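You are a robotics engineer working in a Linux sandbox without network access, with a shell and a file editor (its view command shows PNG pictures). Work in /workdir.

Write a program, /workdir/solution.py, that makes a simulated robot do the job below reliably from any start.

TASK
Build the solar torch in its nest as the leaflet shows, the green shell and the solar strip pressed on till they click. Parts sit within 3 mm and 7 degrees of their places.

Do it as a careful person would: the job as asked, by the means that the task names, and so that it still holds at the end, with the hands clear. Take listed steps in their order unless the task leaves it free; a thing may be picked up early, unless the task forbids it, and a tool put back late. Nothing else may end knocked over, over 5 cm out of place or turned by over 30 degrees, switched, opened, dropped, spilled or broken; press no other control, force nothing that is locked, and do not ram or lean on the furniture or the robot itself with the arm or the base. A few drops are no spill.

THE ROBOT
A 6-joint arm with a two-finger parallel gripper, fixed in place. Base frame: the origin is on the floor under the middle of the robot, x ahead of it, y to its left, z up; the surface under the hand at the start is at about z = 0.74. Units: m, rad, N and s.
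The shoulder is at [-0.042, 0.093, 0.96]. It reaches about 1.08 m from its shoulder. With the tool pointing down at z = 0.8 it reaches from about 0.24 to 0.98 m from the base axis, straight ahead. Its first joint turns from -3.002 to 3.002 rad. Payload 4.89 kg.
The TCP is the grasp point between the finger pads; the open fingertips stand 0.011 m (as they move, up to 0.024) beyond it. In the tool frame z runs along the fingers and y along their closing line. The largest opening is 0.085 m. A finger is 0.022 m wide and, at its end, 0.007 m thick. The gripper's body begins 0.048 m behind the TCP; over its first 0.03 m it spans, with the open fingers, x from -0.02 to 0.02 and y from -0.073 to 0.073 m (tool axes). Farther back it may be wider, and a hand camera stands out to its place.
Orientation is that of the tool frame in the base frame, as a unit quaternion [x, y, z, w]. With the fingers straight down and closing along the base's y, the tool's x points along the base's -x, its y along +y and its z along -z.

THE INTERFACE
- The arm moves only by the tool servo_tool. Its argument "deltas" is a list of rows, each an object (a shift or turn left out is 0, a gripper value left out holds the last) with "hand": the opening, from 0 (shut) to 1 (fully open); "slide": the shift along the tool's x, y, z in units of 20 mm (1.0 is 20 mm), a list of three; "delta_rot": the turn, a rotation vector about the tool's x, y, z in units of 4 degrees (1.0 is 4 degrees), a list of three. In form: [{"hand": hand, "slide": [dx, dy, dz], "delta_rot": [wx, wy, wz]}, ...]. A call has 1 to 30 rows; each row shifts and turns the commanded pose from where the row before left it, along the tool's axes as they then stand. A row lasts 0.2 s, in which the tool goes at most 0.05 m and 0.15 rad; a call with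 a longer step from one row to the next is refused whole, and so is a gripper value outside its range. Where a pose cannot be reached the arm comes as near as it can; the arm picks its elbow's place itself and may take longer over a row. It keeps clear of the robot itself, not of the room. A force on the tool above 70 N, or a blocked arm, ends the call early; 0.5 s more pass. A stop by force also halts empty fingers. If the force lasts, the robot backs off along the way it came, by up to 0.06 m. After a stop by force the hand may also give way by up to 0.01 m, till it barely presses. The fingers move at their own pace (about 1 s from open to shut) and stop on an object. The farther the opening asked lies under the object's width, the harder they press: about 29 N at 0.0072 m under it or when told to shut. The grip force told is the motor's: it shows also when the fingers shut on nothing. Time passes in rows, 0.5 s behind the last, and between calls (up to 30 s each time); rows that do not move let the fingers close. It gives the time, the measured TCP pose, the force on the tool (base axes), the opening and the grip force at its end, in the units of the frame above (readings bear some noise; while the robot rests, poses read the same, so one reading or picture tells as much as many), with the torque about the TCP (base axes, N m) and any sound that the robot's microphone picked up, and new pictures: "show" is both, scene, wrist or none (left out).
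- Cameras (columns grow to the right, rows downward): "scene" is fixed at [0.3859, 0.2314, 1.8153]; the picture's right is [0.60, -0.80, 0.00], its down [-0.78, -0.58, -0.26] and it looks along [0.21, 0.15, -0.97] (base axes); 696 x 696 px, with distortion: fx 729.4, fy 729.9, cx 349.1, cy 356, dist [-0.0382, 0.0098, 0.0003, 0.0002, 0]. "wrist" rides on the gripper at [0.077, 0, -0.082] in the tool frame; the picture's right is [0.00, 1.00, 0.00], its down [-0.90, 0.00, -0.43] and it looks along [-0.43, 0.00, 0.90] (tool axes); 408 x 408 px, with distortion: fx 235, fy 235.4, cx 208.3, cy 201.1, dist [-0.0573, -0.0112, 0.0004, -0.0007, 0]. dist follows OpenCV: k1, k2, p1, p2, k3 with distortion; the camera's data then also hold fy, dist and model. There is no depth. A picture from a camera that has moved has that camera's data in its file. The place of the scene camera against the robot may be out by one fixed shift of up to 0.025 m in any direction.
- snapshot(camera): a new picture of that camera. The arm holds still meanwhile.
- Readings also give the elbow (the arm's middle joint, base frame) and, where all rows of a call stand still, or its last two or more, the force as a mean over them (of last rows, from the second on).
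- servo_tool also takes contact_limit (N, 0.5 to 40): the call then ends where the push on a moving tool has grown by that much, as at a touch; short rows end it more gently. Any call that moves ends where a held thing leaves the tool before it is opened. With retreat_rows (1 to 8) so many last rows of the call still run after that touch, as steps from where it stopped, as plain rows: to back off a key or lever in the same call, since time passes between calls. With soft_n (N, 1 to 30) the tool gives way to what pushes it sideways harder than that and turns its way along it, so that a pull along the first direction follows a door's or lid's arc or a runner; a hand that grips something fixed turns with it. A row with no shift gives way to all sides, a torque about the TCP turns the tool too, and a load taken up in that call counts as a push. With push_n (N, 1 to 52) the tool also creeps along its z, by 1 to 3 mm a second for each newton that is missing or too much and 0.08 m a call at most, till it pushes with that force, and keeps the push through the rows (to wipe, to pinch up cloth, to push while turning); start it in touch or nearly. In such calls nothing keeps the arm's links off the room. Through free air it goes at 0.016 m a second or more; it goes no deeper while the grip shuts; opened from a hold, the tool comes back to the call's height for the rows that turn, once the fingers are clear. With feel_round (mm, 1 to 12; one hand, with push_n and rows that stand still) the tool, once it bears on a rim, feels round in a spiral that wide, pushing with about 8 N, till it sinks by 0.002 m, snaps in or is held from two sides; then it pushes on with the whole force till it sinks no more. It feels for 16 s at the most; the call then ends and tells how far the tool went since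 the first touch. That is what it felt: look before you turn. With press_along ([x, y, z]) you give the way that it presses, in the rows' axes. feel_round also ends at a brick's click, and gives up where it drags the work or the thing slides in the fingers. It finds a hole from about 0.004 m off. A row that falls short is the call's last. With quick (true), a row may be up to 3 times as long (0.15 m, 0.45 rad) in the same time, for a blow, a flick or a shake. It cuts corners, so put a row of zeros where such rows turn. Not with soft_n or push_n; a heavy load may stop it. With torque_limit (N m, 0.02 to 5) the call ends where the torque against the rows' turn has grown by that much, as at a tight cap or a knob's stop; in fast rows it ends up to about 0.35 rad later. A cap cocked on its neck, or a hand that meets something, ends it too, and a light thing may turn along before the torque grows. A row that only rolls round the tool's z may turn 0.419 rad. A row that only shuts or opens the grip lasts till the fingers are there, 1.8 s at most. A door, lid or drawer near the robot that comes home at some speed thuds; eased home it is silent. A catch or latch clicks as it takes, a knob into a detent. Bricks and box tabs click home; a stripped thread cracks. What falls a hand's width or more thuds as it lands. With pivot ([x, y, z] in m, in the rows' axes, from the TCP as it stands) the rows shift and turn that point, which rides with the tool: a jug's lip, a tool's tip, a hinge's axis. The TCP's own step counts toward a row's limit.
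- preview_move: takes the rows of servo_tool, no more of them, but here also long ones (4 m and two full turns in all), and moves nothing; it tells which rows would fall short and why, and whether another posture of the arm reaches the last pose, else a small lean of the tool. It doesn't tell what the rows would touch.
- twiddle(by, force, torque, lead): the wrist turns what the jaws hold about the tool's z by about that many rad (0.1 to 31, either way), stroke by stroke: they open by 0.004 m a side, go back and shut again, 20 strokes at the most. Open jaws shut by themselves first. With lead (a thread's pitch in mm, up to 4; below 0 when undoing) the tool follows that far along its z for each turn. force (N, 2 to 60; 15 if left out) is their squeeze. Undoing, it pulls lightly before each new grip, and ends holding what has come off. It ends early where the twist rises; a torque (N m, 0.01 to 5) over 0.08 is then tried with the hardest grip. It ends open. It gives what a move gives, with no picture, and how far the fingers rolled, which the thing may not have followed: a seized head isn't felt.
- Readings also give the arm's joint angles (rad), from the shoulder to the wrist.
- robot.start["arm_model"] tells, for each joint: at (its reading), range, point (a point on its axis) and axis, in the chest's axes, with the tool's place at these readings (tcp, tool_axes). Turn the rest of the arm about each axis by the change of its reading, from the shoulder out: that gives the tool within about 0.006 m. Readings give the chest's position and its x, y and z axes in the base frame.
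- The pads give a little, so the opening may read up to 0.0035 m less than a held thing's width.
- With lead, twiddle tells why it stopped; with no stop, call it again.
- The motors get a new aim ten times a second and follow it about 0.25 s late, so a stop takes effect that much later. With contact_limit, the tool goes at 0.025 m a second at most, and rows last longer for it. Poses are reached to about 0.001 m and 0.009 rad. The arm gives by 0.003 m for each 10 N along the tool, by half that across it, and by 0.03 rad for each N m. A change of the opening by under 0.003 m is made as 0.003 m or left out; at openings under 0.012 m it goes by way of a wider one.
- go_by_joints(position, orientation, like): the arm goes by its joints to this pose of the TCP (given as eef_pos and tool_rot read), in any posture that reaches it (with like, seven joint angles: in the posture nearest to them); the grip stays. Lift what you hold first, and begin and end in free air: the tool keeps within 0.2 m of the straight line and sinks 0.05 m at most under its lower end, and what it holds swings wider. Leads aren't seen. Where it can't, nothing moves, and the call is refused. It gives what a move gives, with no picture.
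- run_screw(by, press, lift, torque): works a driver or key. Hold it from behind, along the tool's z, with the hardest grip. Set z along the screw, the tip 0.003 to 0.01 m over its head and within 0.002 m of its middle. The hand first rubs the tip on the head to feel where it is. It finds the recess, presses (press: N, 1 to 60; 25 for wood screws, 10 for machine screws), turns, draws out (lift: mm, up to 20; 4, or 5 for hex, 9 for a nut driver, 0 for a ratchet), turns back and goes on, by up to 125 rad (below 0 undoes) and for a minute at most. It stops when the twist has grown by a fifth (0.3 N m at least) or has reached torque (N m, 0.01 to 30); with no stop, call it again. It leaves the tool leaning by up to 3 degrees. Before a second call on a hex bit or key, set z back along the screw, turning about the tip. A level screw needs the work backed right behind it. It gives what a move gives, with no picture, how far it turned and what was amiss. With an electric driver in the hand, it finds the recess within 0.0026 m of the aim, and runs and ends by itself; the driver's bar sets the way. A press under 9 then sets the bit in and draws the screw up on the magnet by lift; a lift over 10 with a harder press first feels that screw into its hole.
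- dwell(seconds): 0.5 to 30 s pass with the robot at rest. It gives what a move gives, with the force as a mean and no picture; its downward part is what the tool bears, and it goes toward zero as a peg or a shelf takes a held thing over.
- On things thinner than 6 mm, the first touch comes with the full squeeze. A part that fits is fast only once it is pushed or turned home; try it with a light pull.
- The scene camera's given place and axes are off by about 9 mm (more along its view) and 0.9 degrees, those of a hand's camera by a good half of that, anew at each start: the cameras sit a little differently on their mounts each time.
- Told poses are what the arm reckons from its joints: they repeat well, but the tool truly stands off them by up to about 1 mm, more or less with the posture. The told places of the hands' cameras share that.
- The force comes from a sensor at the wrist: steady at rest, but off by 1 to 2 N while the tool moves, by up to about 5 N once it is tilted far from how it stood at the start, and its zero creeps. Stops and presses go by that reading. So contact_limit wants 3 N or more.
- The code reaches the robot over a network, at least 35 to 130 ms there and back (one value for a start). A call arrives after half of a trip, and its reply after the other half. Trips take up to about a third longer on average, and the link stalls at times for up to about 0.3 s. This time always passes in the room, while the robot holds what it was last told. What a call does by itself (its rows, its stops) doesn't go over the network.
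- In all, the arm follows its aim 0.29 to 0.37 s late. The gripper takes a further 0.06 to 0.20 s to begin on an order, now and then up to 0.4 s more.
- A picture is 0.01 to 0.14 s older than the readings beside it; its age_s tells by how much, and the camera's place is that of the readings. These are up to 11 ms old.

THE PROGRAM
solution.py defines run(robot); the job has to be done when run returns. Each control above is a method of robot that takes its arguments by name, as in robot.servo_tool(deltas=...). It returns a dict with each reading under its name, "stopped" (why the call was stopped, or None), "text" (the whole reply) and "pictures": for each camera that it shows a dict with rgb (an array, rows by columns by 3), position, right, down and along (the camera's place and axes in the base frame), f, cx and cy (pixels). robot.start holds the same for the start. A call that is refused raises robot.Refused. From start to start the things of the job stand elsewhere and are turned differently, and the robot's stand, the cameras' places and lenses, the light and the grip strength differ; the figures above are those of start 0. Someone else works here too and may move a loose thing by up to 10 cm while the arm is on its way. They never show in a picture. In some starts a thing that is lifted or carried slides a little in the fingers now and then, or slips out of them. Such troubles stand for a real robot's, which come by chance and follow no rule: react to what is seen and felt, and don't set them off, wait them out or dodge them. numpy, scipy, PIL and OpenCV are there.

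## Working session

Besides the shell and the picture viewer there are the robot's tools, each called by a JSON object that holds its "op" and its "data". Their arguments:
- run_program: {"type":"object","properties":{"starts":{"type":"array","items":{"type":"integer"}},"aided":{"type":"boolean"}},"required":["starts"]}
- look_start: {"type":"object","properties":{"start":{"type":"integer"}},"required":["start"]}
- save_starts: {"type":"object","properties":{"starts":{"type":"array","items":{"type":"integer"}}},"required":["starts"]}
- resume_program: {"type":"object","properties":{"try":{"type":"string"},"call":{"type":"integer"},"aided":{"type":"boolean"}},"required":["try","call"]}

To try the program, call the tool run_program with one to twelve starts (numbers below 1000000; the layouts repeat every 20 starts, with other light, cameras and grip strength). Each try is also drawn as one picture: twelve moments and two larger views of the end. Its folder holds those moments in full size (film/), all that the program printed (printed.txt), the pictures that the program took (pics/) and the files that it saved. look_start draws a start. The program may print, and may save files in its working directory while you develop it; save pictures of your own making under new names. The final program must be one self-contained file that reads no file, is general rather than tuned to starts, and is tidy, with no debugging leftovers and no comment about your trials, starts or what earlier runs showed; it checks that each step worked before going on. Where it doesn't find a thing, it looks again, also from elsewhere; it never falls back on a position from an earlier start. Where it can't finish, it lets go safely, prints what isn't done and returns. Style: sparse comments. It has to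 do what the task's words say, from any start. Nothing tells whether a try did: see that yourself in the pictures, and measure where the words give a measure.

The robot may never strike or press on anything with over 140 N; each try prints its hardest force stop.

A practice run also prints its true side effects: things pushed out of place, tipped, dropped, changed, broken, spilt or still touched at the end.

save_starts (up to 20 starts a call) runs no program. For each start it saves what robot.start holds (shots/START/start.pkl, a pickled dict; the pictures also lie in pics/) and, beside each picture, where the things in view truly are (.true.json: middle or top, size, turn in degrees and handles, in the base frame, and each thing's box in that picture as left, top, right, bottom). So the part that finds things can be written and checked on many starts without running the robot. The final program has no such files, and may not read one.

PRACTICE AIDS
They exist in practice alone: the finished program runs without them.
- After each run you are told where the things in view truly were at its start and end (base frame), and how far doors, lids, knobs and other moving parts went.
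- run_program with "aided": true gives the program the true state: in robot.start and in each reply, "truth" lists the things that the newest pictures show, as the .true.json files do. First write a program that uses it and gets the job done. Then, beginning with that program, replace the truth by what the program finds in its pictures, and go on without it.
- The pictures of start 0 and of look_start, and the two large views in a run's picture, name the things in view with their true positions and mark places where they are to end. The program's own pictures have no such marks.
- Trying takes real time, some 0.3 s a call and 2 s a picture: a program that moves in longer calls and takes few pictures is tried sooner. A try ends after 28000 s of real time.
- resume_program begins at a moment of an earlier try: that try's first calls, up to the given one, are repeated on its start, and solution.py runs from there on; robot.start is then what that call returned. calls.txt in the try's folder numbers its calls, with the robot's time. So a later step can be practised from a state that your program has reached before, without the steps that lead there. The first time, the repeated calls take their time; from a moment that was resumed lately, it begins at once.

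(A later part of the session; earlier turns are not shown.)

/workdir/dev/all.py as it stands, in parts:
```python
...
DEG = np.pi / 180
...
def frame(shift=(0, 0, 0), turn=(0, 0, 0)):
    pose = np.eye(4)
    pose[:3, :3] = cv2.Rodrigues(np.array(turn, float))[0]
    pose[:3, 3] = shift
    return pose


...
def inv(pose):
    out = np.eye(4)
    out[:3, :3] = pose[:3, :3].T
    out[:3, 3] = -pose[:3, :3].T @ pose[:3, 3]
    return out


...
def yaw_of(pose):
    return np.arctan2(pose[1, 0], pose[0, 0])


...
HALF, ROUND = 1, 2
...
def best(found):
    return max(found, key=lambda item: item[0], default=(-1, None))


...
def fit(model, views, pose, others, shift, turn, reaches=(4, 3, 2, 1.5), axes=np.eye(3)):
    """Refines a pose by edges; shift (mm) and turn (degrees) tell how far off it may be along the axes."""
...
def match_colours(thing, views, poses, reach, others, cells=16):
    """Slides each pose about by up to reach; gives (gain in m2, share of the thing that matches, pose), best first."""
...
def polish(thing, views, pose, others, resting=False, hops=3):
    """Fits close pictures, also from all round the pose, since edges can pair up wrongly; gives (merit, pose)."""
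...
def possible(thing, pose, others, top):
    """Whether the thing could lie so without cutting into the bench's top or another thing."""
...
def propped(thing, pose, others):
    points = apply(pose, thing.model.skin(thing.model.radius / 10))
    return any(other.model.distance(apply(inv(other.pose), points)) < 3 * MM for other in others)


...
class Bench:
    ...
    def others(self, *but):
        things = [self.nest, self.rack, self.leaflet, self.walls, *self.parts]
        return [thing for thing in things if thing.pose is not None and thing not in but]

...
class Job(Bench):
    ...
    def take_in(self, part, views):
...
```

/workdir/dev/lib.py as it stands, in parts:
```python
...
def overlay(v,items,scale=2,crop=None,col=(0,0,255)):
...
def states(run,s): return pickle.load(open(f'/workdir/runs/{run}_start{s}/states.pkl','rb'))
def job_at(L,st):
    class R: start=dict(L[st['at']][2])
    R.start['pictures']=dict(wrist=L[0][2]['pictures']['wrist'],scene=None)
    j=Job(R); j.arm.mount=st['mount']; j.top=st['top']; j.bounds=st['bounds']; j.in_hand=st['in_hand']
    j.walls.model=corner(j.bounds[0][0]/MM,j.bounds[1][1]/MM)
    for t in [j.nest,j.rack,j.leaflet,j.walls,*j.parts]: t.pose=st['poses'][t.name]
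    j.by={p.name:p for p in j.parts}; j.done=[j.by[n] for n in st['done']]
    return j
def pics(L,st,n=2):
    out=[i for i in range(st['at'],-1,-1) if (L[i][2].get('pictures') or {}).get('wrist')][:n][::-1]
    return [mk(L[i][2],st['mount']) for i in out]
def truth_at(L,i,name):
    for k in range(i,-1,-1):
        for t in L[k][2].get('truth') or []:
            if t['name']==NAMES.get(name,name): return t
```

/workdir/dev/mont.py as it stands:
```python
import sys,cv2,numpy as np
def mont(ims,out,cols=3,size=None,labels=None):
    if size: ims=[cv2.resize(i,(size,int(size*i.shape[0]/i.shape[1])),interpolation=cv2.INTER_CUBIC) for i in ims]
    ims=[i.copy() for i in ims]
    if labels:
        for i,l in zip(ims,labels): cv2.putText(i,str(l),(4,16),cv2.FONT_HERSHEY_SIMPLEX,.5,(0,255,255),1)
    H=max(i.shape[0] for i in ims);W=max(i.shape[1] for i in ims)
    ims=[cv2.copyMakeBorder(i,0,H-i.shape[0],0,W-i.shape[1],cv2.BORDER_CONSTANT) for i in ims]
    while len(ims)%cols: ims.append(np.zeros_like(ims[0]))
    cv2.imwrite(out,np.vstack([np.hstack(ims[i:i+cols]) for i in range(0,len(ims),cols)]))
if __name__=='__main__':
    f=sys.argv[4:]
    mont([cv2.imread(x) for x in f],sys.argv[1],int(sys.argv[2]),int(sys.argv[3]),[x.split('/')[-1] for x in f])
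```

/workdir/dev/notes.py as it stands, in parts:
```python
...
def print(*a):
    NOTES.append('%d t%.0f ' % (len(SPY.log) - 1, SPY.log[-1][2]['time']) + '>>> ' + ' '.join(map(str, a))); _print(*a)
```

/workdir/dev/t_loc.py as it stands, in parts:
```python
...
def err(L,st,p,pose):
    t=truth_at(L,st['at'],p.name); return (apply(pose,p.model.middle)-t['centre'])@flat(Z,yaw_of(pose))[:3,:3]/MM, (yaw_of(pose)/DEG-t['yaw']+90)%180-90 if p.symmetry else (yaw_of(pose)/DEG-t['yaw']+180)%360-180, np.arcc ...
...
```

```bash
cd /workdir; cat dev/tr.py | head -20; cat dev/see.py; cat dev/t_case.py; grep -n "lamp cup\|lens\|torch\|>>>" runs/025_start75/notes.txt | grep -v "find" | cut -c1-170 | head -70
```

```text
import sys; from lib import *
run,s,name=sys.argv[1:4]; L=spy(run,s); last=None; a,b=([int(x) for x in sys.argv[4:6]]+[0,9999][len(sys.argv)-4:]); N=true_nest(int(s))
for i,(n,k,r) in enumerate(L[:b]):
    for t in r.get('truth') or []:
        if t['name']==NAMES.get(name,name) and i>=a:
            c=(tuple(t['centre']),t['yaw'],t['tilt'])
            if c!=last: print(i,np.round(apply(inv(N),t['centre'])/MM),round(t['yaw']-yaw_of(N)/DEG),t['tilt'],end=' | ')
            last=c
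print()
import sys; from lib import *
def true_pose(p,t):
    return t
ims=[]
for spec in sys.argv[2:]:
    run,s,at=spec.split('/'); L=spy(run,s); st=[x for x in states(run,s) if x['at']==int(at)][-1]; j=job_at(L,st); p=j.by[st['part']]
    t=truth_at(L,st['at'],p.name); print(spec,p.name,np.round(apply(inv(j.nest.pose),t['centre'])/MM),t['yaw']-yaw_of(j.nest.pose)/DEG,t['tilt'], 'believed', None if p.pose is None else np.round(apply(inv(j.nest.pose),p.middle)/MM))
    for v in pics(L,st): ims.append(cv2.resize(overlay(v,[],3,(np.array(t['centre']),int(sys.argv[1]))),(390,390)))
while len(ims)%4: ims.append(ims[0]*0)
cv2.imwrite('/tmp/see.png',np.vstack([np.hstack(ims[i:i+4]) for i in range(0,len(ims),4)]))
import sys,lib; from lib import *
from t_loc import err
out=[]; lib.note=lambda *a: out.append(a)
for spec in sys.argv[1:]:
    run,s,at=spec.split('/'); L=spy(run,s); st=[x for x in states(run,s) if x['at']==int(at)][-1]; j=job_at(L,st); p=j.by[st['part']]; vs=pics(L,st); j.lean=3
    t0=time.time(); j.take_in(p,vs); pose=j.locate(p,vs); f=out[-1][2]
    if pose is None:
        q=j.find(p,vs,[p.foot]); print(spec,p.name,'none',' '.join('%.2f/%.2f'%a for a in f),'find',None if q is None else err(L,st,p,q)); continue
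    p.pose=pose; e=err(L,st,p,pose); txt='seated' if j.seated(p) else 'direct' if j.direct_grip(p,pose) else 'detour' if j.detour(p) else ''
    if not txt:
        class A(Exception): pass
        def tr(goal,*a,**k): raise A(goal)
        j.travel=tr
        try: j.drag(p)
        except A as a: import traceback; fr=a.__traceback__.tb_next.tb_frame.f_locals; txt='drag %s tilt %s'%(fr['shift']@j.nest.pose[:3,:3]/MM,fr['tilt'])
        except Trouble as a: txt=str(a)
    print(spec,p.name,e[0],'%.0f %.0f'%e[1:],' '.join('%.2f/%.2f'%a for a in f),txt,'at',np.round(apply(inv(j.nest.pose),p.middle)/MM),'%.0fs'%(time.time()-t0),flush=True)
21:26 t113 torch [0.775 0.82 0.82 0.82] [0.254 0.532 0.247] [0.82 -0.02 0.126]
44:54 t182 torch [0.568 0.521 0.84 0.84] [0.266 0.81 0.156] [-0.20 0.038 0.18]
57:69 t220 torch [0.589 0.59 0.82 0.82] [0.157 1.31 0.374] [-2.05 0.027 0.125]
70:84 t261 torch [0.84 0.85 0.48 0.529] [0.402 -1.03 0.116] [2.60 -0.00 0.002]
83:99 t299 torch [0.76 0.772 0.481 0.481] [0.177 -1.14 0.416] [2.54 0.023 0.106]
87:101 t308 locate lamp cup [[0.81 0.682] [0.81 0.682]]
88:101 t308 truth lamp cup err [0.232 -0.63 -0.68] yaw 90 tilt 1/90
89:101 t308 off seat lamp cup [182.60 -38.73 -7.22] [-0. 0.681 -0.14]
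90:103 t312 hover lamp cup 0.773 0.84 [0.003 -0.05 0.017]
91:105 t317 gripped lamp cup 40.40 [0.471 -0.00 -0.09] 59.00
92:109 t323 >>> lamp cup: INJECT lamp cup left the tool
93:114 t334 torch [0.756 0.768 0.766 0.743] [0.154 -0.55 0.527] [0.724 -0.01 0.174]
94:114 t334 locate lamp cup [[0.376 0.419] [0.337 0.439] [0.418 0.461] [0.289 0.53] [0.266 0.34]]
95:114 t334 truth lamp cup err [-4.61 -0.69 0.86] yaw -5 tilt 2/76
96:114 t334 off seat lamp cup [0.705 -0.32 0.00] [0. 1.79 -1.01]
97:116 t349 locate lens [[0.85 0.64] [0.85 0.64]]
98:116 t349 truth lens err [0.223 -0.60 -1.12] yaw -0 tilt 0/90
99:116 t349 off seat lens [101.01 -39.36 -8.27] [0. 0.007 -0.14]
100:118 t356 hover lens 0.779 0.777 [-0.02 -0.03 -0.]
101:120 t360 gripped lens 2.30 [-0.50 0.00 0.082] 16.30
102:122 t364 in hand lens 0.594 0.594
104:122 t364 truth lens err [0.578 -0.62 -0.98] yaw -153 tilt 1/91
105:124 t366 down lens [0 0] 9.29 8.52 [-0.08 -0.11 -9.28] False
106:131 t389 torch [0.774 0.796 0.516 0.455] [-0.93 -0.82 0.118] [2.99 -0.02 0.118]
107:131 t389 locate lens [[0.131 0.413] [0.164 0.482] [0.154 0.524] [0.164 0.482] [0.557 0.373] [0.559 0.373] [0.359 0.418] [0.3 0.238]]
108:131 t389 truth lens err [1.60 -0.58 -5.56] yaw 175 tilt 13/79
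109:131 t389 off seat lens [-0.77 0.279 3.30] [-0. -12.12 3.98]
110:131 t389 >>> lens: there is no way to take it
111:136 t418 torch [0.83 0.84 0.534 0.541] [-0.86 -0.94 0.204] [3.17 -0.05 0.136]
112:136 t418 locate lens [[0.142 0.424] [0.198 0.493] [0.144 0.555] [0.366 0.401] [0.308 0.175]]
113:136 t418 >>> not there lens
115:140 t445 torch [0.544 0.748 0.361 0.383] [-0.66 -1.04 0.347] [2.97 0.033 0.1]
116:140 t445 locate lens [[0.291 0.14] [0.268 0.179] [0.257 0.211] [0.451 0.018] [0.215 0.117]]
117:140 t445 >>> not there lens
119:149 t486 locate lens [[0.038 0.]]
120:149 t486 >>> not there lens
121:153 t508 torch [0.768 0.83 0.532 0.532] [-0.71 -0.81 0.292] [2.99 -0.00 0.127]
122:153 t508 locate lens [[0.141 0.429] [0.16 0.49] [0.203 0.545] [0.467 0.147] [0.546 0.359] [0.399 0.335] [0.43 0.481] [0.307 0.383]]
123:153 t508 >>> not there lens
124:157 t536 torch [0.82 0.85 0.511 0.518] [-0.94 -0.69 -0.01] [2.88 -0.02 0.095]
125:157 t536 locate lens [[0.131 0.408] [0.148 0.434] [0.112 0.51] [0.456 0.331] [0.446 0.317] [0.335 0.328]]
126:157 t536 >>> not there lens
128:159 t551 locate lens [[0.023 0.00]]
129:159 t551 >>> not there lens
131:168 t590 locate lens [[0.188 0.00] [0.147 0.00]]
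132:168 t590 >>> not there lens
133:171 t610 torch [0.82 0.83 0.54 0.513] [-1.04 -0.98 0.12] [2.78 -0.03 0.123]
134:171 t610 locate lens [[0.11 0.365] [0.122 0.433] [0.117 0.485] [0.377 0.406] [0.457 0.195] [0.318 0.199] [0.317 0.207]]
135:171 t610 >>> not there lens
136:175 t637 torch [0.796 0.83 0.548 0.482] [-0.84 -0.90 0.385] [2.87 -0.03 0.155]
137:175 t637 locate lens [[0.167 0.444] [0.156 0.466] [0.162 0.571] [0.496 0.366] [0.357 0.199] [0.302 0.189]]
138:175 t637 >>> not there lens
140:177 t654 locate lens [[0.009 0.00]]
141:177 t654 >>> not there lens
143:186 t696 locate lens [[0.054 0.003]]
144:186 t696 >>> not there lens
145:190 t717 torch [0.82 0.83 0.555 0.534] [-0.87 -0.89 0.011] [3.02 -0.01 0.093]
146:190 t717 locate lens [[0.144 0.429] [0.124 0.463] [0.143 0.56] [0.292 0.586] [0.627 0.359]]
147:190 t717 truth lens err [-2.31 -0.05 -6.34] yaw -8 tilt 26/79
148:190 t717 off seat lens [-1.51 -0.17 2.66] [-0. -14.99 0.48]
149:190 t717 >>> lens: there is no way to take it
150:195 t743 torch [0.551 0.84 0.506 0.441] [-0.67 -0.92 0.479] [3.16 -0.06 0.177]
151:195 t743 locate lens [[0.145 0.435] [0.172 0.498] [0.138 0.558] [0.566 0.368]]
152:195 t743 truth lens err [-2.17 -0.07 -5.61] yaw -9 tilt 26/79
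153:195 t743 off seat lens [-1.56 -0.22 2.86] [0. -14.67 -0.36]
154:195 t743 >>> lens: there is no way to take it
155:200 t769 torch [0.683 0.84 0.532 0.529] [-0.77 -0.91 0.371] [3.05 -0.02 0.17]
156:200 t769 locate lens [[0.18 0.431] [0.203 0.496] [0.183 0.588] [0.613 0.371]]
157:200 t769 truth lens err [-2.29 -0.04 -5.82] yaw -8 tilt 26/79
158:200 t769 off seat lens [-1.59 -0.25 2.81] [0. -14.53 0.578]
```

```bash
cd /workdir; for s in 65:"green shell" 66:"pin block" 68:"switch" 72:"switch" 74:"solar strip"; do n=${s%%:*}; p=${s#*:}; echo "== $n $p"; (cd dev; python3 tr.py 025 $n "$p" | cut -c1-700); grep -n "$p" runs/025_start$n/notes.txt | sed -n '/INJECT/,$p' | grep -v "off seat" | cut -d: -f2- | cut -c1-150 | head -16; done
```

```text
== 65 green shell
0 [-228.   78.   14.] -23 0 | 138 [-228.   78.   38.] -23 0 | 139 [-196.   66.   88.] -19 0 | 140 [-196.   66.   14.] -19 0 | 150 [-195.   67.   14.] -19 0 | 151 [-195.   67.   39.] -19 0 | 152 [-115.  117.   12.] -16 167 | 153 [-118.  113.    9.] -17 176 | 161 [-128.  136.   10.] -13 168 | 162 [-129.  136.    9.] -15 176 | 169 [-147.  122.   10.] -16 169 | 170 [-148.  122.    9.] -14 176 | 177 [-150.  124.    9.] -13 176 | 185 [-154.  127.    9.] -13 176 | 193 [-157.  130.    9.] -13 176 | 201 [-161.  132.    9.] -13 176 | 209 [-165.  134.    9.] -13 176 | 217 [-169.  137.    9.] -13 176 | 225 [-186.  124.   10.] -13 169 | 226 [-186.  124.    9.] -12 176 | 233 [-193.  129.    9.] -11 176 | 
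141 t397 >>> green shell: INJECT green shell left the tool
146 t408 locate green shell [[0.575 0.717] [0.259 0.683] [0.306 0.658]]
146 t408 truth green shell err [-0.05 1.25 0.194] yaw -0 tilt 0/0
148 t415 hover green shell 0.566 0.634 [0.187 -0.36 0.083]
150 t420 gripped green shell 36.40 [-0.38 0.00 -0.42] 56.00
152 t423 >>> green shell: stopped in row 7: the held thing left the tool; the commanded pose is now the measured one
157 t435 locate green shell [[0.455 0.00] [0.454 0.00] [0.452 0.00] [0.649 0.601] [0.298 0.629] [0.245 0.598]]
157 t435 truth green shell err [0.597 0.93 0.515] yaw 0 tilt 176/176
160 t452 drag green shell [0. 50.00 0.00] 0 [0.3 -0.11 -5.80]
165 t465 locate green shell [[0.582 0.615] [0.394 0.649] [0.239 0.647]]
165 t465 truth green shell err [-0.02 0.596 0.389] yaw 0 tilt 176/176
168 t481 drag green shell [-43.30 25.00 0.00] 0 [-0.10 -0.32 -3.98]
173 t494 locate green shell [[0.605 0.613] [0.404 0.654] [0.236 0.649]]
173 t494 truth green shell err [0.409 0.98 0.43] yaw 0 tilt 176/176
176 t510 drag green shell [-25.00 43.30 0.00] 0 [0.054 -0.86 -5.52]
181 t523 locate green shell [[0.594 0.574] [0.331 0.618] [0.22 0.61]]
== 66 pin block
0 [246. 124.  11.] 177 0 | 33 [246. 124.  36.] 177 0 | 34 [77. 62. 61.] -87 1 | 35 [43. 54. 21.] -37 75 | 44 [43. 54. 20.] -37 70 | 51 [44. 56. 20.] -34 73 | 52 [67. 61. 14.] -88 58 | 
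36 t130 >>> pin block: INJECT pin block left the tool
41 t141 locate pin block [[0.763 0.461] [0.333 0.409] [0.303 0.414] [0.27 0.393]]
41 t141 truth pin block err [-0.56 -1.28 0.215] yaw -0 tilt 76/75
41 t141 detour pin block [-0.25 0.481 -0.84] 0.021 [1.00 0.00 0.00]
43 t156 hover pin block 0.694 0.666 [0.374 -0.00 -0.29]
44 t158 >>> pin block: something is in the fingers' way
48 t168 locate pin block [[0.731 0.461] [0.73 0.46]]
48 t168 truth pin block err [-0.91 -0.37 0.627] yaw 1 tilt 72/70
51 t176 drag pin block [25.00 -43.30 0.00] 0 [0.11 -0.24 0.534]
56 t190 locate pin block [[0.00 0.00] [0.00 0.00] [0.00 0.00] [0.154 0.026] [0.297 0.335] [0.358 0.295] [0.315 0.409] [0.313 0.392]]
56 t190 >>> not there pin block
56 t190 find pin block [[0.266 0.279]] err [-4.32 -0.52 -1.37] yaw 173 tilt 90/58
58 t206 locate pin block [[0.381 0.305] [0.3 0.47] [0.265 0.45]]
58 t206 >>> not there pin block
65 t238 find pin block [[0.549 0.374] [0.087 -0.09]] err [-1.05 -0.05 -3.33] yaw 111 tilt 90/58
67 t251 locate pin block [[0.388 0.303] [0.302 0.426] [0.297 0.379]]
== 68 switch
0 [136.  -5.  10.] 55 0 | 119 [136.  -5.  10.] 56 0 | 120 [136.  -5.  35.] 56 0 | 121 [67. -2. 65.] 19 2 | 122 [65. -2. 26.] 8 13 | 
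123 t362 >>> switch: INJECT switch left the tool
128 t373 locate switch [[0.4 0.00] [0.386 0.00] [0.327 0.00] [0.275 0.00] [0.267 0.00] [0.271 0.00] [0.294 0.00]]
128 t373 >>> not there switch
128 t373 find switch [[0.115 -0.02]] err [97.14 -5.59 -19.34] yaw -34 tilt 90/13
130 t388 locate switch []
130 t388 >>> not there switch
137 t420 find switch [[0.285 0.058] [0.252 0.06] [0.239 0.08] [0.235 0.]] err [-7.64 169.86 -19.33] yaw -100 tilt 90/13
139 t435 locate switch []
139 t435 >>> not there switch
141 t449 locate switch [[0.391 0.00] [0.331 0.00] [0.323 0.00] [0.52 0.00] [0.55 0.00] [0.501 0.00] [0.504 0.00] [0.434 0.00] [0.473 0.00] [0.463 0.00
141 t449 >>> not there switch
143 t467 locate switch [[0.315 0.00] [0.3 0.00] [0.273 0.00] [0.527 0.00] [0.473 0.00] [0.31 0.00] [0.28 0.00]]
143 t467 >>> not there switch
143 t467 find switch []
150 t501 find switch [[0.3 0.064]] err [-86.19 65.62 -19.33] yaw 175 tilt 90/13
152 t512 locate switch [[0.079 0.00] [0.221 0.003]]
== 72 switch
0 [-22.  94.  10.] 63 0 | 197 [-22.  94.  10.] 63 1 | 198 [-22.  94.  35.] 63 1 | 199 [ 4. 47. 75.] 32 0 | 200 [-12.  30.  15.] 223 90 | 
201 t1004 >>> switch: INJECT switch left the tool
206 t1015 locate switch [[0.424 0.00] [0.457 0.00] [0.34 0.00] [0.278 0.00]]
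206 t1015 >>> not there switch
206 t1015 find switch []
213 t1050 find switch [[0.205 0.052] [0.098 0.026] [0.2 0.] [0.265 0.069] [0.19 0.054]] err [341.07 -18.69 -9.88] yaw 135 tilt 90/90
215 t1065 locate switch []
215 t1065 >>> not there switch
217 t1079 locate switch [[0.462 0.00] [0.38 0.00] [0.42 0.00] [0.447 0.00] [0.556 0.00] [0.535 0.00] [0.5 0.00] [0.498 0.00] [0.577 0.00] [0.356 0.00]
217 t1079 >>> not there switch
219 t1097 locate switch [[0.325 0.00] [0.473 0.00] [0.488 0.00] [0.557 0.00] [0.369 0.00] [0.343 0.00] [0.455 0.00]]
219 t1097 >>> not there switch
219 t1097 find switch []
226 t1130 find switch [[0.236 0.007] [0.153 0.05]] err [-343.74 608.41 -9.87] yaw 164 tilt 90/90
229 t1144 locate switch [[0.141 0.109]]
229 t1144 >>> not there switch
231 t1160 locate switch [[0.256 0.00] [0.201 0.00] [0.284 0.00] [0.431 0.00] [0.545 0.00] [0.505 0.00] [0.487 0.00] [0.491 0.00] [0.425 0.00] [0.304 0
== 74 solar strip
0 [340. -40.  20.] 0 0 | 203 [340. -40.  44.] 0 0 | 204 [105. -12.  85.] -2 2 | 205 [ 77. -78.   5.] 23 20 | 217 [ 78. -80.   8.] 23 39 | 218 [ 78. -78.  12.] 23 90 | 
206 t573 >>> solar strip: INJECT solar strip left the tool
211 t584 locate solar strip [[0.186 0.448] [0.365 0.005] [0.158 0.]]
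211 t584 >>> not there solar strip
211 t584 find solar strip [[0.613 0.372]] err [-1.12 1.14 -3.51] yaw 0 tilt 0/20
213 t611 locate solar strip [[0.463 0.718] [0.09 0.452]]
213 t611 truth solar strip err [0.381 0.84 -2.77] yaw -0 tilt 0/20
215 t616 hover solar strip 0.355 0.587 [0.036 0.011 -0.00]
218 t623 >>> solar strip: the fingers did not close on it
222 t632 locate solar strip [[0.466 0.285] [0.271 0.266] [0.179 0.115]]
222 t632 >>> not there solar strip
222 t632 find solar strip [[0.25 0.081]] err [39.95 -26.97 -10.88] yaw 90 tilt 0/90
224 t657 locate solar strip [[0.16 0.093]]
224 t657 >>> not there solar strip
231 t700 find solar strip [[0.355 0.089]] err [39.22 -32.69 -10.87] yaw 94 tilt 0/90
233 t712 locate solar strip [[0.254 0.001]]
233 t712 >>> not there solar strip
```

```bash
cd /workdir/dev; python3 see.py 50 025/75/114 025/66/56 025/68/128 025/72/206 025/74/213 025/74/222; grep -n "circuit board" ../runs/025_start72/notes.txt | grep -v "off seat" | cut -d: -f2- | cut -c1-130 | head -40; python3 tr.py 025 72 "circuit board"
```

```text
025/75/114 lamp cup [66. -0. 40.] 4.21478206475382 76 believed [60. -1. 14.]
025/66/56 pin block [67. 61. 14.] -88.04752297228251 58 believed [90. 42. 21.]
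025/68/128 switch [64. -2. 26.] 8.064334230616858 13 believed [66. -2. 11.]
025/72/206 switch [-12.  30.  16.] 223.10077325432385 90 believed [ 5. 47. 11.]
025/74/213 solar strip [ 76. -78.   5.] 23.132096566324446 20 believed [ 74. -77.   2.]
025/74/222 solar strip [ 77. -78.  12.] 23.132096566324446 90 believed [ 76. -77.   3.]
12 t51 find circuit board [[0.686 0.208] [0.157 -0.69] [0.115 -0.06] [0.742 0.052]] err [0.83 0.443 -1.05] yaw -3 tilt 0/0
178 t949 locate circuit board [[0.702 0.633] [0.557 0.54] [0.443 0.483]]
178 t949 truth circuit board err [0.151 -0.09 -0.93] yaw 0 tilt 0/0
180 t956 hover circuit board 0.68 0.68 [0.213 -0.14 -0.00]
182 t960 gripped circuit board 9.90 [1.13 -0.00 0.057] 24.00
186 t967 >>> circuit board: INJECT circuit board left the tool
191 t979 locate circuit board [[0.58 0.438] [0.594 0.436] [0.586 0.436]]
191 t979 truth circuit board err [-0.58 -0.17 -0.99] yaw 0 tilt 0/0
0 [443. -21.   7.] -35 0 | 182 [444. -20.   7.] -35 0 | 183 [442. -20.  32.] -35 0 | 184 [ 5. -0. 71.] 1 1 | 185 [ 8. -0. 44.] -3 0 | 
```

View /tmp/see.png

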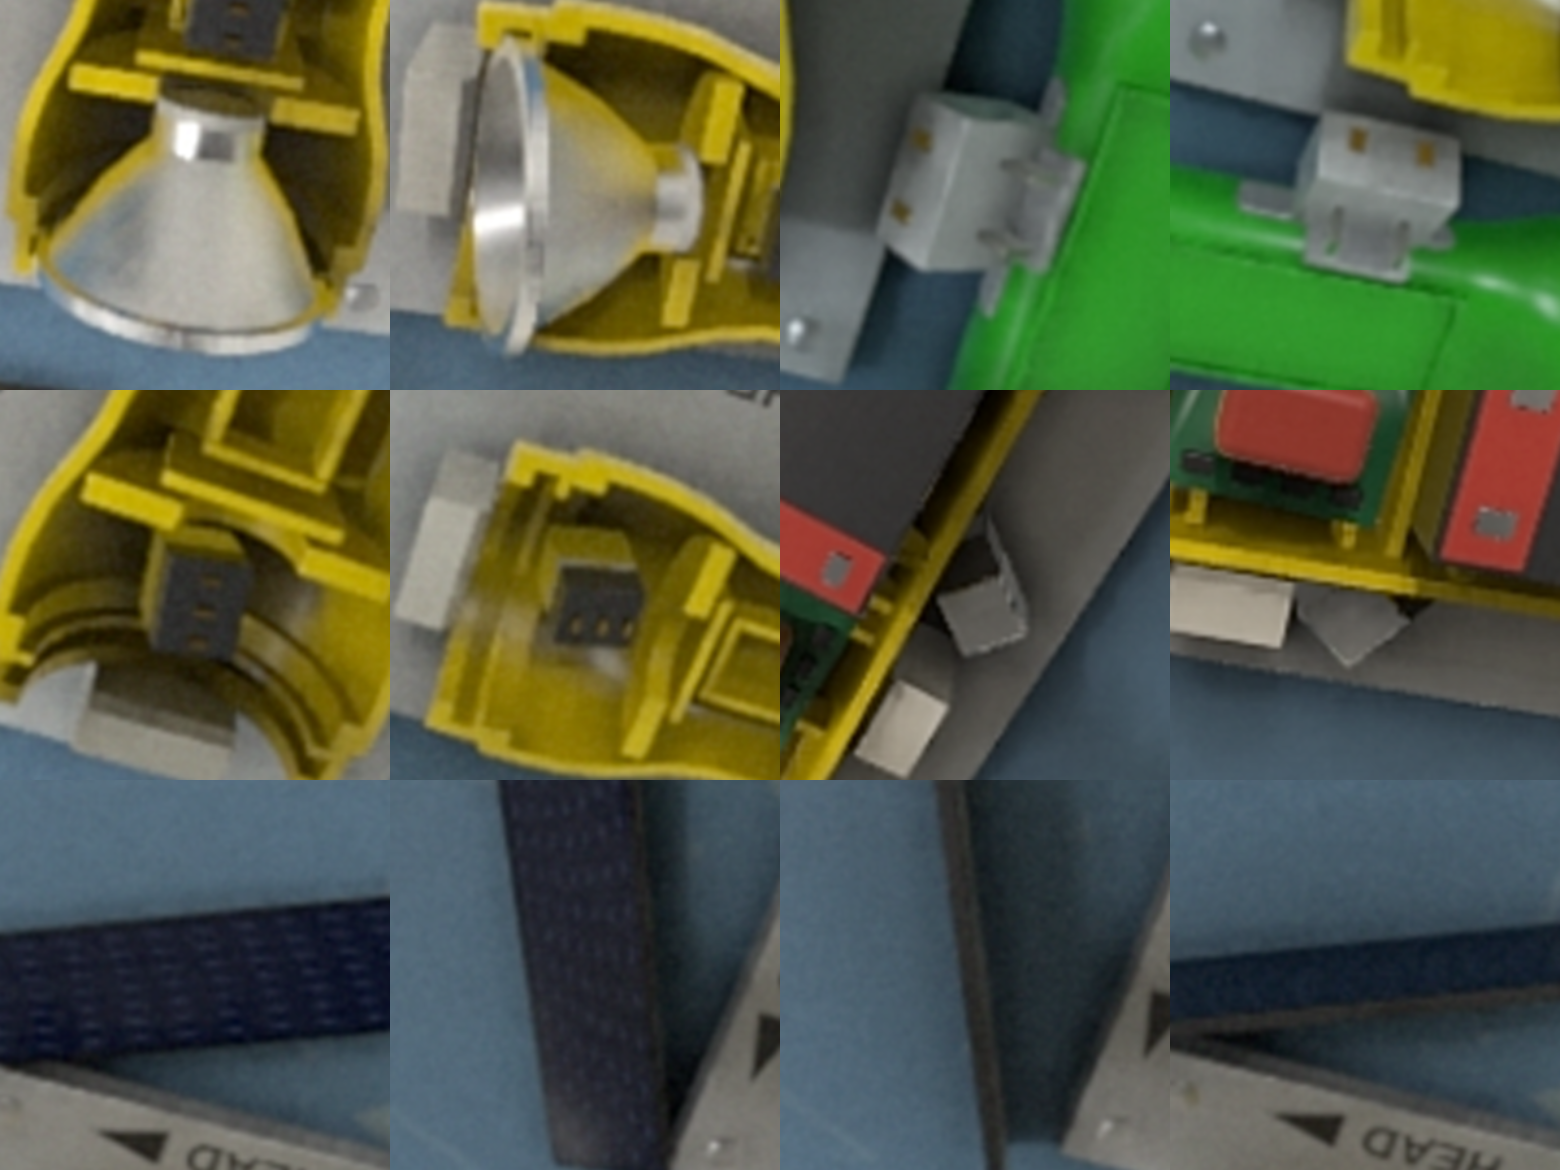

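```bash
cd /workdir/dev; cat slips.py; for r in 011 015 016 017 018 019 020 025; do python3 slips.py $r 2>/dev/null | grep -v INJECT | cut -c1-220; done
```

```text
import sys,re; from lib import *
for d in sorted(sum((glob.glob(f'/workdir/runs/{r}_start*') for r in sys.argv[1:]),[])):
    L=pickle.load(open(d+'/log.pkl','rb')); s=int(d.split('start')[-1]); N=true_nest(s); notes=open(d+'/notes.txt').read().splitlines()
    for i,(n,k,r) in enumerate(L):
        if r.get('stopped') and 'left the tool' in r['stopped']:
            g=[x for x in notes if ' gripped ' in x and int(x.split()[0])<i][-1]; gi=int(g.split()[0]); name=re.search(r'gripped ([a-z ]+) ',g).group(1)
            t=[t for j in range(i,min(i+12,len(L))) for t in L[j][2].get('truth') or [] if t['name']==NAMES[name]]
            print(d[-12:],name,'call',i,'+%d'%(i-gi),r['stopped'][:18],'of',len(k['deltas']),'dt %.1f'%(r['time']-L[gi][2]['time']),'from',np.round(apply(inv(N),L[gi][2]['eef_pos'])/MM),'at',np.round(apply(inv(N),r['eef_pos'])/MM),'->',(np.round(apply(inv(N),t[-1]['centre'])/MM),t[-1]['tilt']) if t else None)
s/011_start0 circuit board call 79 +1 stopped in row 2:  of 2 dt 1.2 from [ 28. 143.  29.] at [ 28. 143.  55.] -> (array([ 8.,  1., 63.]), 3)
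s/011_start1 battery call 50 +2 stopped in row 19: of 30 dt 5.7 from [ 220. -142.   34.] at [ 86. -68.  98.] -> (array([-32.,  -1.,  65.]), 3)
/015_start10 green shell call 134 +2 stopped in row 6:  of 30 dt 3.2 from [-108.   89.   23.] at [-99.  80. 108.] -> (array([-12.,   6.,  96.]), 2)
/015_start10 solar strip call 192 +2 stopped in row 3:  of 3 dt 2.0 from [-7. -4. 84.] at [ -7.  -4. 107.] -> (array([-23.,  -1.,  60.]), 2)
s/015_start7 solar strip call 187 +1 stopped in row 2:  of 2 dt 0.9 from [-3. -5. 81.] at [ -3.  -5. 100.] -> (array([-19.,   1.,  60.]), 3)
/016_start18 lamp cup call 109 +13 stopped in row 1:  of 1 dt 28.3 from [256. -40.  52.] at [80.  3. 62.] -> (array([59.,  0., 42.]), 123)
/017_start24 lens call 138 +2 stopped in row 4:  of 10 dt 2.4 from [180. -40.  70.] at [165. -35. 145.] -> (array([182., -40.,  52.]), 89)
/017_start32 lens call 132 +1 stopped in row 2:  of 2 dt 1.2 from [181. -40.  69.] at [181. -40.  94.] -> (array([ 79.,   1., 105.]), 90)
/018_start47 circuit board call 65 +2 stopped in row 9:  of 30 dt 3.4 from [173. 131.  28.] at [142. 106.  93.] -> (array([ 8., -1., 63.]), 3)
/018_start51 circuit board call 79 +2 stopped in row 30: of 30 dt 7.6 from [ 352. -139.   29.] at [ 99. -36.  94.] -> (array([   0., -139.,   33.]), 116)
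/018_start51 circuit board call 116 +2 stopped in row 6:  of 21 dt 2.8 from [   0. -138.   29.] at [   2. -113.   93.] -> (array([ 7.,  1., 63.]), 3)
/019_start56 battery call 76 +1 stopped in row 2:  of 2 dt 1.3 from [  38. -122.   34.] at [  38. -123.   59.] -> (array([-32.,   1.,  64.]), 3)
/020_start53 solar strip call 215 +1 stopped in row 2:  of 2 dt 1.4 from [  86. -189.   24.] at [  86. -190.   48.] -> (array([-11.,  -1.,  77.]), 3)
/020_start58 solar strip call 257 +2 stopped in row 12: of 15 dt 4.1 from [340. -39.  41.] at [ 18.  -1. 106.] -> (array([ 98., -68.,   7.]), 7)
/020_start60 battery call 72 +2 stopped in row 17: of 30 dt 5.2 from [116.  63.  33.] at [35. 28. 99.] -> (array([80., 89., 11.]), 180)
/020_start60 solar strip call 245 +22 stopped in row 1:  of 1 dt 78.9 from [347. -37.  40.] at [296. -93.  30.] -> (array([ 320., -132.,    2.]), 0)
/020_start61 pin block call 74 +2 stopped in row 1:  of 23 dt 1.8 from [  68. -182.   28.] at [  68. -182.   61.] -> (array([  61., -170.,   34.]), 90)
/020_start61 solar strip call 293 +2 stopped in row 28: of 28 dt 7.4 from [239.  22.  25.] at [  22. -191.   82.] -> (array([-10.,   1.,  78.]), 3)
/025_start65 green shell call 152 +2 stopped in row 7:  of 12 dt 2.9 from [-204.   71.   25.] at [-99.  32.  99.] -> (array([-129.,  136.,    9.]), 176)
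/025_start75 lamp cup call 111 +6 stopped in row 3:  of 3 dt 8.7 from [256. -40.  52.] at [ 73.  -2. 113.] -> (array([66., -1., 39.]), 76)
```

```bash
cd /workdir/dev; grep "battery\|pin block" ../runs/025_start72/notes.txt | grep -v "off seat" | cut -c1-130 | head -60; python3 tr.py 025 72 "battery" | cut -c1-900; python3 tr.py 025 72 "pin block" | cut -c1-900
```

```text
12 t51 find battery [[0.7 0.288]] err [-0.66 -0.83 -0.72] yaw -0 tilt 0/0
12 t51 find pin block [[0.743 0.597]] err [0.451 -0.97 -1.45] yaw 3 tilt 0/0
29 t122 locate pin block [[0.784 0.671] [0.52 0.64] [0.51 0.632]]
29 t122 truth pin block err [-0.55 -0.27 -0.90] yaw -0 tilt 0/0
31 t128 hover pin block 0.761 0.74 [0.149 -0.01 -0.00]
33 t132 gripped pin block 26.10 [-0.18 0.00 -0.06] 40.00
37 t139 >>> pin block: INJECT pin block left the tool
42 t151 locate pin block [[0.519 0.743] [0.511 0.653] [0.552 0.639]]
42 t151 truth pin block err [-0.50 0.156 0.072] yaw 1 tilt 180/180
42 t151 detour pin block [0.528 0.47 -0.70] 0.026 [1.00 0.00 0.00]
45 t165 hover pin block 0.533 0.566 [0.395 0.099 0.007]
47 t169 gripped pin block 26.10 [0.248 -0.00 0.235] 40.00
49 t176 in hand pin block 0.38 0.38
49 t176 truth pin block err [0.578 -0.19 -0.52] yaw -46 tilt 89/90
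51 t179 down pin block [0 0] 0.162 -2.50 [-0.34 0.194 0.11] True
56 t192 locate pin block [[0.85 0.756] [0.783 0.745] [0.445 0.741]]
56 t192 truth pin block err [-0.02 0.288 -1.47] yaw -9 tilt 91/91
56 t192 detour pin block [-0.17 0.684 -0.70] 0.026 [0.00 0.00 1.00]
58 t204 hover pin block 0.80 0.86 [-0.00 0.165 -0.29]
60 t208 gripped pin block 26.10 [-0.23 0.00 0.329] 40.00
62 t215 in hand pin block 0.753 0.753
62 t215 truth pin block err [-1.37 0.674 -0.06] yaw -1 tilt 0/1
64 t218 down pin block [0 0] 1.01 -2.50 [-0.89 -0.17 -0.54] True
69 t230 locate pin block [[0.82 0.68] [0.444 0.636] [0.33 0.63]]
69 t230 truth pin block err [0.118 -0.11 -1.00] yaw 0 tilt 0/0
71 t239 hover pin block 0.771 0.82 [-0.45 0.255 0.001]
73 t243 gripped pin block 26.10 [-0.46 0.00 -0.46] 40.00
75 t251 in hand pin block 0.654 0.702
75 t251 truth pin block err [-0.47 -0.34 -0.29] yaw 1 tilt 3/2
77 t254 down pin block [0 0] 2.25 2.54 [-0.01 -0.36 -2.24] False
82 t266 locate pin block [[0.82 0.424] [0.84 0.418] [0.84 0.421]]
82 t266 truth pin block err [-0.29 -0.42 0.223] yaw -0 tilt 1/1
84 t275 locate battery [[0.649 0.641] [0.613 0.529] [0.371 0.511]]
84 t275 truth battery err [-0.48 -0.67 -0.38] yaw -0 tilt 0/0
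86 t282 hover battery 0.634 0.653 [-0.19 0.363 -0.01]
88 t286 gripped battery 26.10 [-0.46 -0.00 -0.30] 40.00
90 t290 in hand battery 0.65 0.65
90 t290 truth battery err [0.663 -0.34 1.23] yaw 0 tilt 3/1
92 t293 down battery [0 0] 10.85 4.08 [-0.79 0.167 -10.83] True
93 t298 >>> felt battery 2.95 [0.89 -0.56 -2.98] stopped in row 7: it sank and bears again, or is held from two sides; the command
98 t311 locate battery [[0.263 0.434] [0.263 0.436] [0.245 0.438] [0.265 0.434] [0.419 0.42] [0.402 0.414] [0.345 0.413] [0.29 0.3
98 t311 >>> not there battery
98 t311 find battery []
105 t361 find battery [[0.426 -0.04]] err [280.15 -18.65 -21.63] yaw -2 tilt 90/36
107 t374 locate battery [[0.375 0.003] [0.316 0.007] [0.321 0.007]]
107 t374 >>> not there battery
109 t401 locate battery [[0.297 0.435] [0.287 0.437] [0.269 0.44] [0.406 0.413] [0.393 0.414] [0.392 0.416] [0.293 0.449]]
109 t401 >>> not there battery
111 t434 locate battery [[0.25 0.416] [0.289 0.419] [0.286 0.421] [0.351 0.424] [0.289 0.419] [0.389 0.417] [0.335 0.412] [0.343 0
111 t434 truth battery err [-1.98 10.91 -1.98] yaw 0 tilt 100/36
114 t467 drag battery [43.30 25.00 0.00] 0 [-0.25 -0.35 1.26]
119 t481 locate battery [[0.176 0.044] [0.457 0.019] [0.418 0.504] [0.263 0.461] [0.263 0.524] [0.24 0.496]]
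119 t481 >>> not there battery
119 t481 find battery []
126 t528 find battery []
128 t540 locate battery [[0.28 0.442] [0.283 0.438] [0.251 0.441] [0.347 0.432] [0.401 0.417] [0.387 0.417] [0.281 0.431] [0.29 0.
128 t540 >>> not there battery
130 t571 locate battery [[0.141 0.051] [0.425 0.01] [0.41 0.532] [0.352 0.517] [0.39 0.498]]
130 t571 >>> not there battery
130 t571 find battery []
0 [  68. -124.   11.] 7 0 | 36 [  68. -124.   11.] 6 0 | 89 [  67. -124.   36.] 6 0 | 90 [-34.  -1.  65.] 0 1 | 91 [-34.  -1.  54.] 0 3 | 92 [-34.  -1.  47.] 0 3 | 93 [-33.  -0.  39.] 0 2 | 94 [-32.  -1.  39.] 0 2 | 95 [-32.  -9.  43.] 0 36 | 115 [-32.  -9.  43.] 0 35 | 170 [-32.  -1.  38.] 0 3 | 171 [-32.  -3.  41.] 0 20 | 172 [-32.   1.  38.] 1 1 | 185 [-32.   1.  38.] 1 0 | 
0 [ 345. -165.   11.] 5 0 | 34 [ 345. -165.   35.] 5 0 | 35 [ 69. -55.  61.] 0 1 | 36 [ 40. -65.  10.] -94 180 | 48 [ 40. -65.  33.] -94 180 | 49 [ -30. -141.   34.] 208 90 | 50 [ -30. -141.   24.] -107 90 | 51 [ -29. -140.   11.] -106 90 | 52 [ -30. -141.   11.] -30 91 | 60 [ -29. -140.   11.] -48 92 | 61 [ -30. -141.   36.] -48 92 | 62 [ -32. -140.   33.] 196 1 | 63 [ -32. -140.   24.] 196 1 | 64 [ -31. -141.   11.] 196 1 | 65 [ -31. -141.   11.] 195 0 | 73 [ -32. -140.   11.] 195 0 | 74 [ -31. -141.   35.] 195 0 | 75 [-69.   1.  64.] -1 2 | 76 [-69.   1.  55.] -1 3 | 77 [-69.   1.  39.] -1 3 | 78 [-69.  -1.  38.] 0 1 | 94 [-69.  -1.  38.] -1 2 | 95 [-69.  -9.  43.] 0 36 | 115 [-69.  -9.  43.] 0 35 | 170 [-68.  -0.  38.] 0 3 | 171 [-68.  -3.  40.] 0 19 | 172 [-69.  -1.  38.] 1 1 | 185 [-68.  -0.  38.] 1 0 | 
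```

```bash
cd /workdir/dev; cat lib.py; cat t_loc.py | head -40
```

```text
import sys,pickle,time,glob,json; sys.path.insert(0,'/workdir/dev')
from mont import mont
exec(compile(''.join(open(f).read() for f in sorted(glob.glob('/workdir/src/[a-z]_*.py'))),'/workdir/dev/all.py','exec'))
open('/workdir/dev/all.py','w').write(''.join(open(f).read() for f in sorted(glob.glob('/workdir/src/[a-z]_*.py'))))
np.set_printoptions(precision=2,suppress=True,linewidth=200)
def load(run): return pickle.load(open(glob.glob(f'/workdir/runs/{run}*/log.pkl')[0],'rb'))
MOUNT0=frame((.0769,0,-.0815),(0,np.radians(-25.51),0))@frame(turn=(0,0,np.pi/2))
FIX0=frame(np.array([1.80,-1.50,10.6])*MM,np.array([-7.3,1.2,-4.4])*MM)
def tool(r): return frame(r['eef_pos'],Rotation.from_quat(r['tool_rot']).as_rotvec())
def mk(r,mount=MOUNT0@FIX0):
    v=View(r['pictures']['wrist'],tool(r),r['finger_gap'],mount); v.rgb=r['pictures']['wrist']['rgb']; return v
def overlay(v,items,scale=2,crop=None,col=(0,0,255)):
    im=cv2.resize((255*(v.rgb[...,::-1]/255.)**.8).astype(np.uint8),None,fx=scale,fy=scale,interpolation=cv2.INTER_CUBIC)
    for m,P in items:
        pts,*_=m.outline((inv(P)@v.pose)[:3,3],2.5/235); px=v.project(apply(inv(v.pose)@P,pts))
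        for p in px[v.inside(px)]: cv2.circle(im,tuple(np.round(((p+.5)*scale-.5)*16).astype(int)),12,col,-1,cv2.LINE_AA,4)
    if crop is not None:
        c=(v.project(apply(inv(v.pose),[crop[0]]))[0]*scale).astype(int); r=int(crop[1]*scale)
        im=cv2.getRectSubPix(im,(2*r,2*r),tuple(map(float,c)))
    return im
def pr(P): return '%s %s'%(P[:3,3]*1e3,np.degrees(Rotation.from_matrix(P[:3,:3]).as_euler('xyz')))
TRUTH=pickle.load(open('/workdir/dev/truth.pkl','rb'))
def true_nest(s):
    t=TRUTH[s%20]['round lens']; return flat((*t['centre'][:2],.74),round(t['yaw']/45)*45*DEG)@frame((-.1805,.0396,0))
def spy(run,s): return pickle.load(open(f'/workdir/runs/{run}_start{s}/log.pkl','rb'))
def told(r):
    c=r['pictures']['wrist']; return inv(tool(r))@from_axes(c['position'],unit(np.array(c['down'])),unit(np.array(c['along'])))
NAMES={'lower shell':'lower shell','pin block':'charging pin block','battery':'torch battery','circuit board':'circuit board','switch':'switch block','lamp cup':'lamp cup','lens':'round lens','green shell':'upper shell','solar strip':'solar strip','leaflet':'leaflet'}
def note(*a): pass
def states(run,s): return pickle.load(open(f'/workdir/runs/{run}_start{s}/states.pkl','rb'))
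def job_at(L,st):
    class R: start=dict(L[st['at']][2])
    R.start['pictures']=dict(wrist=L[0][2]['pictures']['wrist'],scene=None)
    j=Job(R); j.arm.mount=st['mount']; j.top=st['top']; j.bounds=st['bounds']; j.in_hand=st['in_hand']
    j.walls.model=corner(j.bounds[0][0]/MM,j.bounds[1][1]/MM)
    for t in [j.nest,j.rack,j.leaflet,j.walls,*j.parts]: t.pose=st['poses'][t.name]
    j.by={p.name:p for p in j.parts}; j.done=[j.by[n] for n in st['done']]
    return j
def pics(L,st,n=2):
    out=[i for i in range(st['at'],-1,-1) if (L[i][2].get('pictures') or {}).get('wrist')][:n][::-1]
    return [mk(L[i][2],st['mount']) for i in out]
def truth_at(L,i,name):
    for k in range(i,-1,-1):
        for t in L[k][2].get('truth') or []:
            if t['name']==NAMES.get(name,name): return t
import sys,lib; from lib import *
def err(L,st,p,pose):
    t=truth_at(L,st['at'],p.name); return (apply(pose,p.model.middle)-t['centre'])@flat(Z,yaw_of(pose))[:3,:3]/MM, (yaw_of(pose)/DEG-t['yaw']+90)%180-90 if p.symmetry else (yaw_of(pose)/DEG-t['yaw']+180)%360-180, np.arccos(min(1,pose[2,0 if p.symmetry==ROUND else 2]))/DEG-t['tilt']
if __name__=='__main__':
  out=[]; lib.note=lambda *a: out.append(a)
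  for spec in sys.argv[2:]:
    run,s=spec.split('/'); L=spy(run,s); lastbad=None
    for st in states(run,s):
        if st['tag']!='inspect': continue
        j=job_at(L,st); p=j.by[st['part']]; vs=pics(L,st); j.lean=3
        if p in j.done and p is not j.lower: continue
        t=truth_at(L,st['at'],p.name); far=np.linalg.norm(p.middle-t['centre'])>.05
        if far and lastbad==p.name: continue
        if far: lastbad=p.name
        t0=time.time(); j.take_in(p,vs); pose=j.locate(p,vs); f=out[-1][2]; dt=time.time()-t0
        if pose is None: bad=not far; txt='none'
        else:
            e,y,ti=err(L,st,p,pose); bad=np.abs(e[:2]).max()>1.9 or abs(e[2])>2.6 or (abs(y)>3 and p.symmetry!=ROUND) or abs(ti)>5; txt='%s %.0f %.0f'%(e,y,ti)
        if bad or sys.argv[1]=='all' or dt>5 or (pose is not None and max(a[0] for a in f)<.56): print(spec,st['at'],p.name[:7],'BAD' if bad else 'ok','far' if far else '',txt,' '.join('%.2f/%.2f'%a for a in f),'%.0fs'%dt,flush=True)
```

```bash
cd /workdir/dev; cat > t_true.py <<'E'
import sys,lib; from lib import *
from t_loc import err
def true_poses(p,t):
    c=frame(p.model.middle); out=[]
    if p.symmetry==ROUND:
        for s in (1,-1):
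            for yaw in range(0,360,10): out.append(frame(t['centre'],yaw*DEG*Z)@frame(turn=s*(90-t['tilt'])*DEG*Y)@inv(c))
        return out
    for az in range(0,360,15):
        R=frame(turn=t['tilt']*DEG*np.array([np.cos(az*DEG),np.sin(az*DEG),0]))
        for y in (range(0,360,30) if abs(t['tilt']-90)<20 else [0]):
            P=R@frame(turn=y*DEG*Z); out.append(frame(t['centre'],(t['yaw']*DEG-yaw_of(P))*Z)@P@inv(c))
    return out
if __name__=='__main__':
  ims=[]
  for spec in sys.argv[1:]:
    run,s,at=spec.split('/'); L=spy(run,s); st=[x for x in states(run,s) if x['at']==int(at)][-1]; j=job_at(L,st); p=j.by[st['part']]; vs=pics(L,st); j.lean=3
    j.take_in(p,vs); t=truth_at(L,st['at'],p.name); others=j.others(p)
    f=sorted((fit(p.model,vs,P,others,(1,1,1),(4,4,4),(3,2,1.5))[::-1] for P in true_poses(p,t)),key=lambda a:-a[0])[:4]
    m,P,q,sh=best(polish(p,vs,P,others) for _,P in f)
    print(spec,p.name,'merit %.2f q %.2f share %.2f'%(m,q,sh),err(L,st,p,P),'possible',possible(p,P,others,j.top),'propped',propped(p,P,others),'colour %.2f'%match_colours(p,vs,[P],.003,others,11)[0][1])
    for v in vs: ims.append(cv2.resize(overlay(v,[(p.model,P)],3,(np.array(t['centre']),50)),(390,390)))
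  while len(ims)%4: ims.append(ims[0]*0)
  cv2.imwrite('/tmp/see.png',np.vstack([np.hstack(ims[i:i+4]) for i in range(0,len(ims),4)]))
E
python3 t_true.py 025/75/114 025/66/56 025/68/128 025/72/206 025/74/213 025/74/222
```

```text
025/75/114 lamp cup merit 0.92 q 0.81 share 0.54 (array([-0.79, -0.28,  0.39]), np.float64(-4.540095024565815), np.float64(0.4790273915474046)) possible True propped True colour 0.25
025/66/56 pin block merit 0.79 q 0.72 share 0.34 (array([-0.31, -1.07,  0.49]), np.float64(-0.3351750498371757), np.float64(-2.0217326274088165)) possible False propped True colour 0.19
025/68/128 switch merit 0.59 q 0.54 share 0.22 (array([-0.28,  0.17,  1.59]), np.float64(-0.028048284506667187), np.float64(0.17949530552582083)) possible True propped True colour -0.44
025/72/206 switch merit 0.22 q 0.41 share 0.09 (array([ 0.01, -0.08, -2.28]), np.float64(72.19487342938476), np.float64(-0.20741647522962126)) possible True propped True colour -0.40
025/74/213 solar strip merit 1.02 q 0.88 share 0.71 (array([0.07, 0.6 , 0.59]), np.float64(-0.0006690261174355783), np.float64(-1.5393646095268352)) possible True propped True colour 0.55
025/74/222 solar strip merit 0.76 q 0.66 share 0.47 (array([ 0.36, -0.16,  0.6 ]), np.float64(0.09802604146413785), np.float64(0.44315091195777256)) possible True propped False colour 0.06
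```

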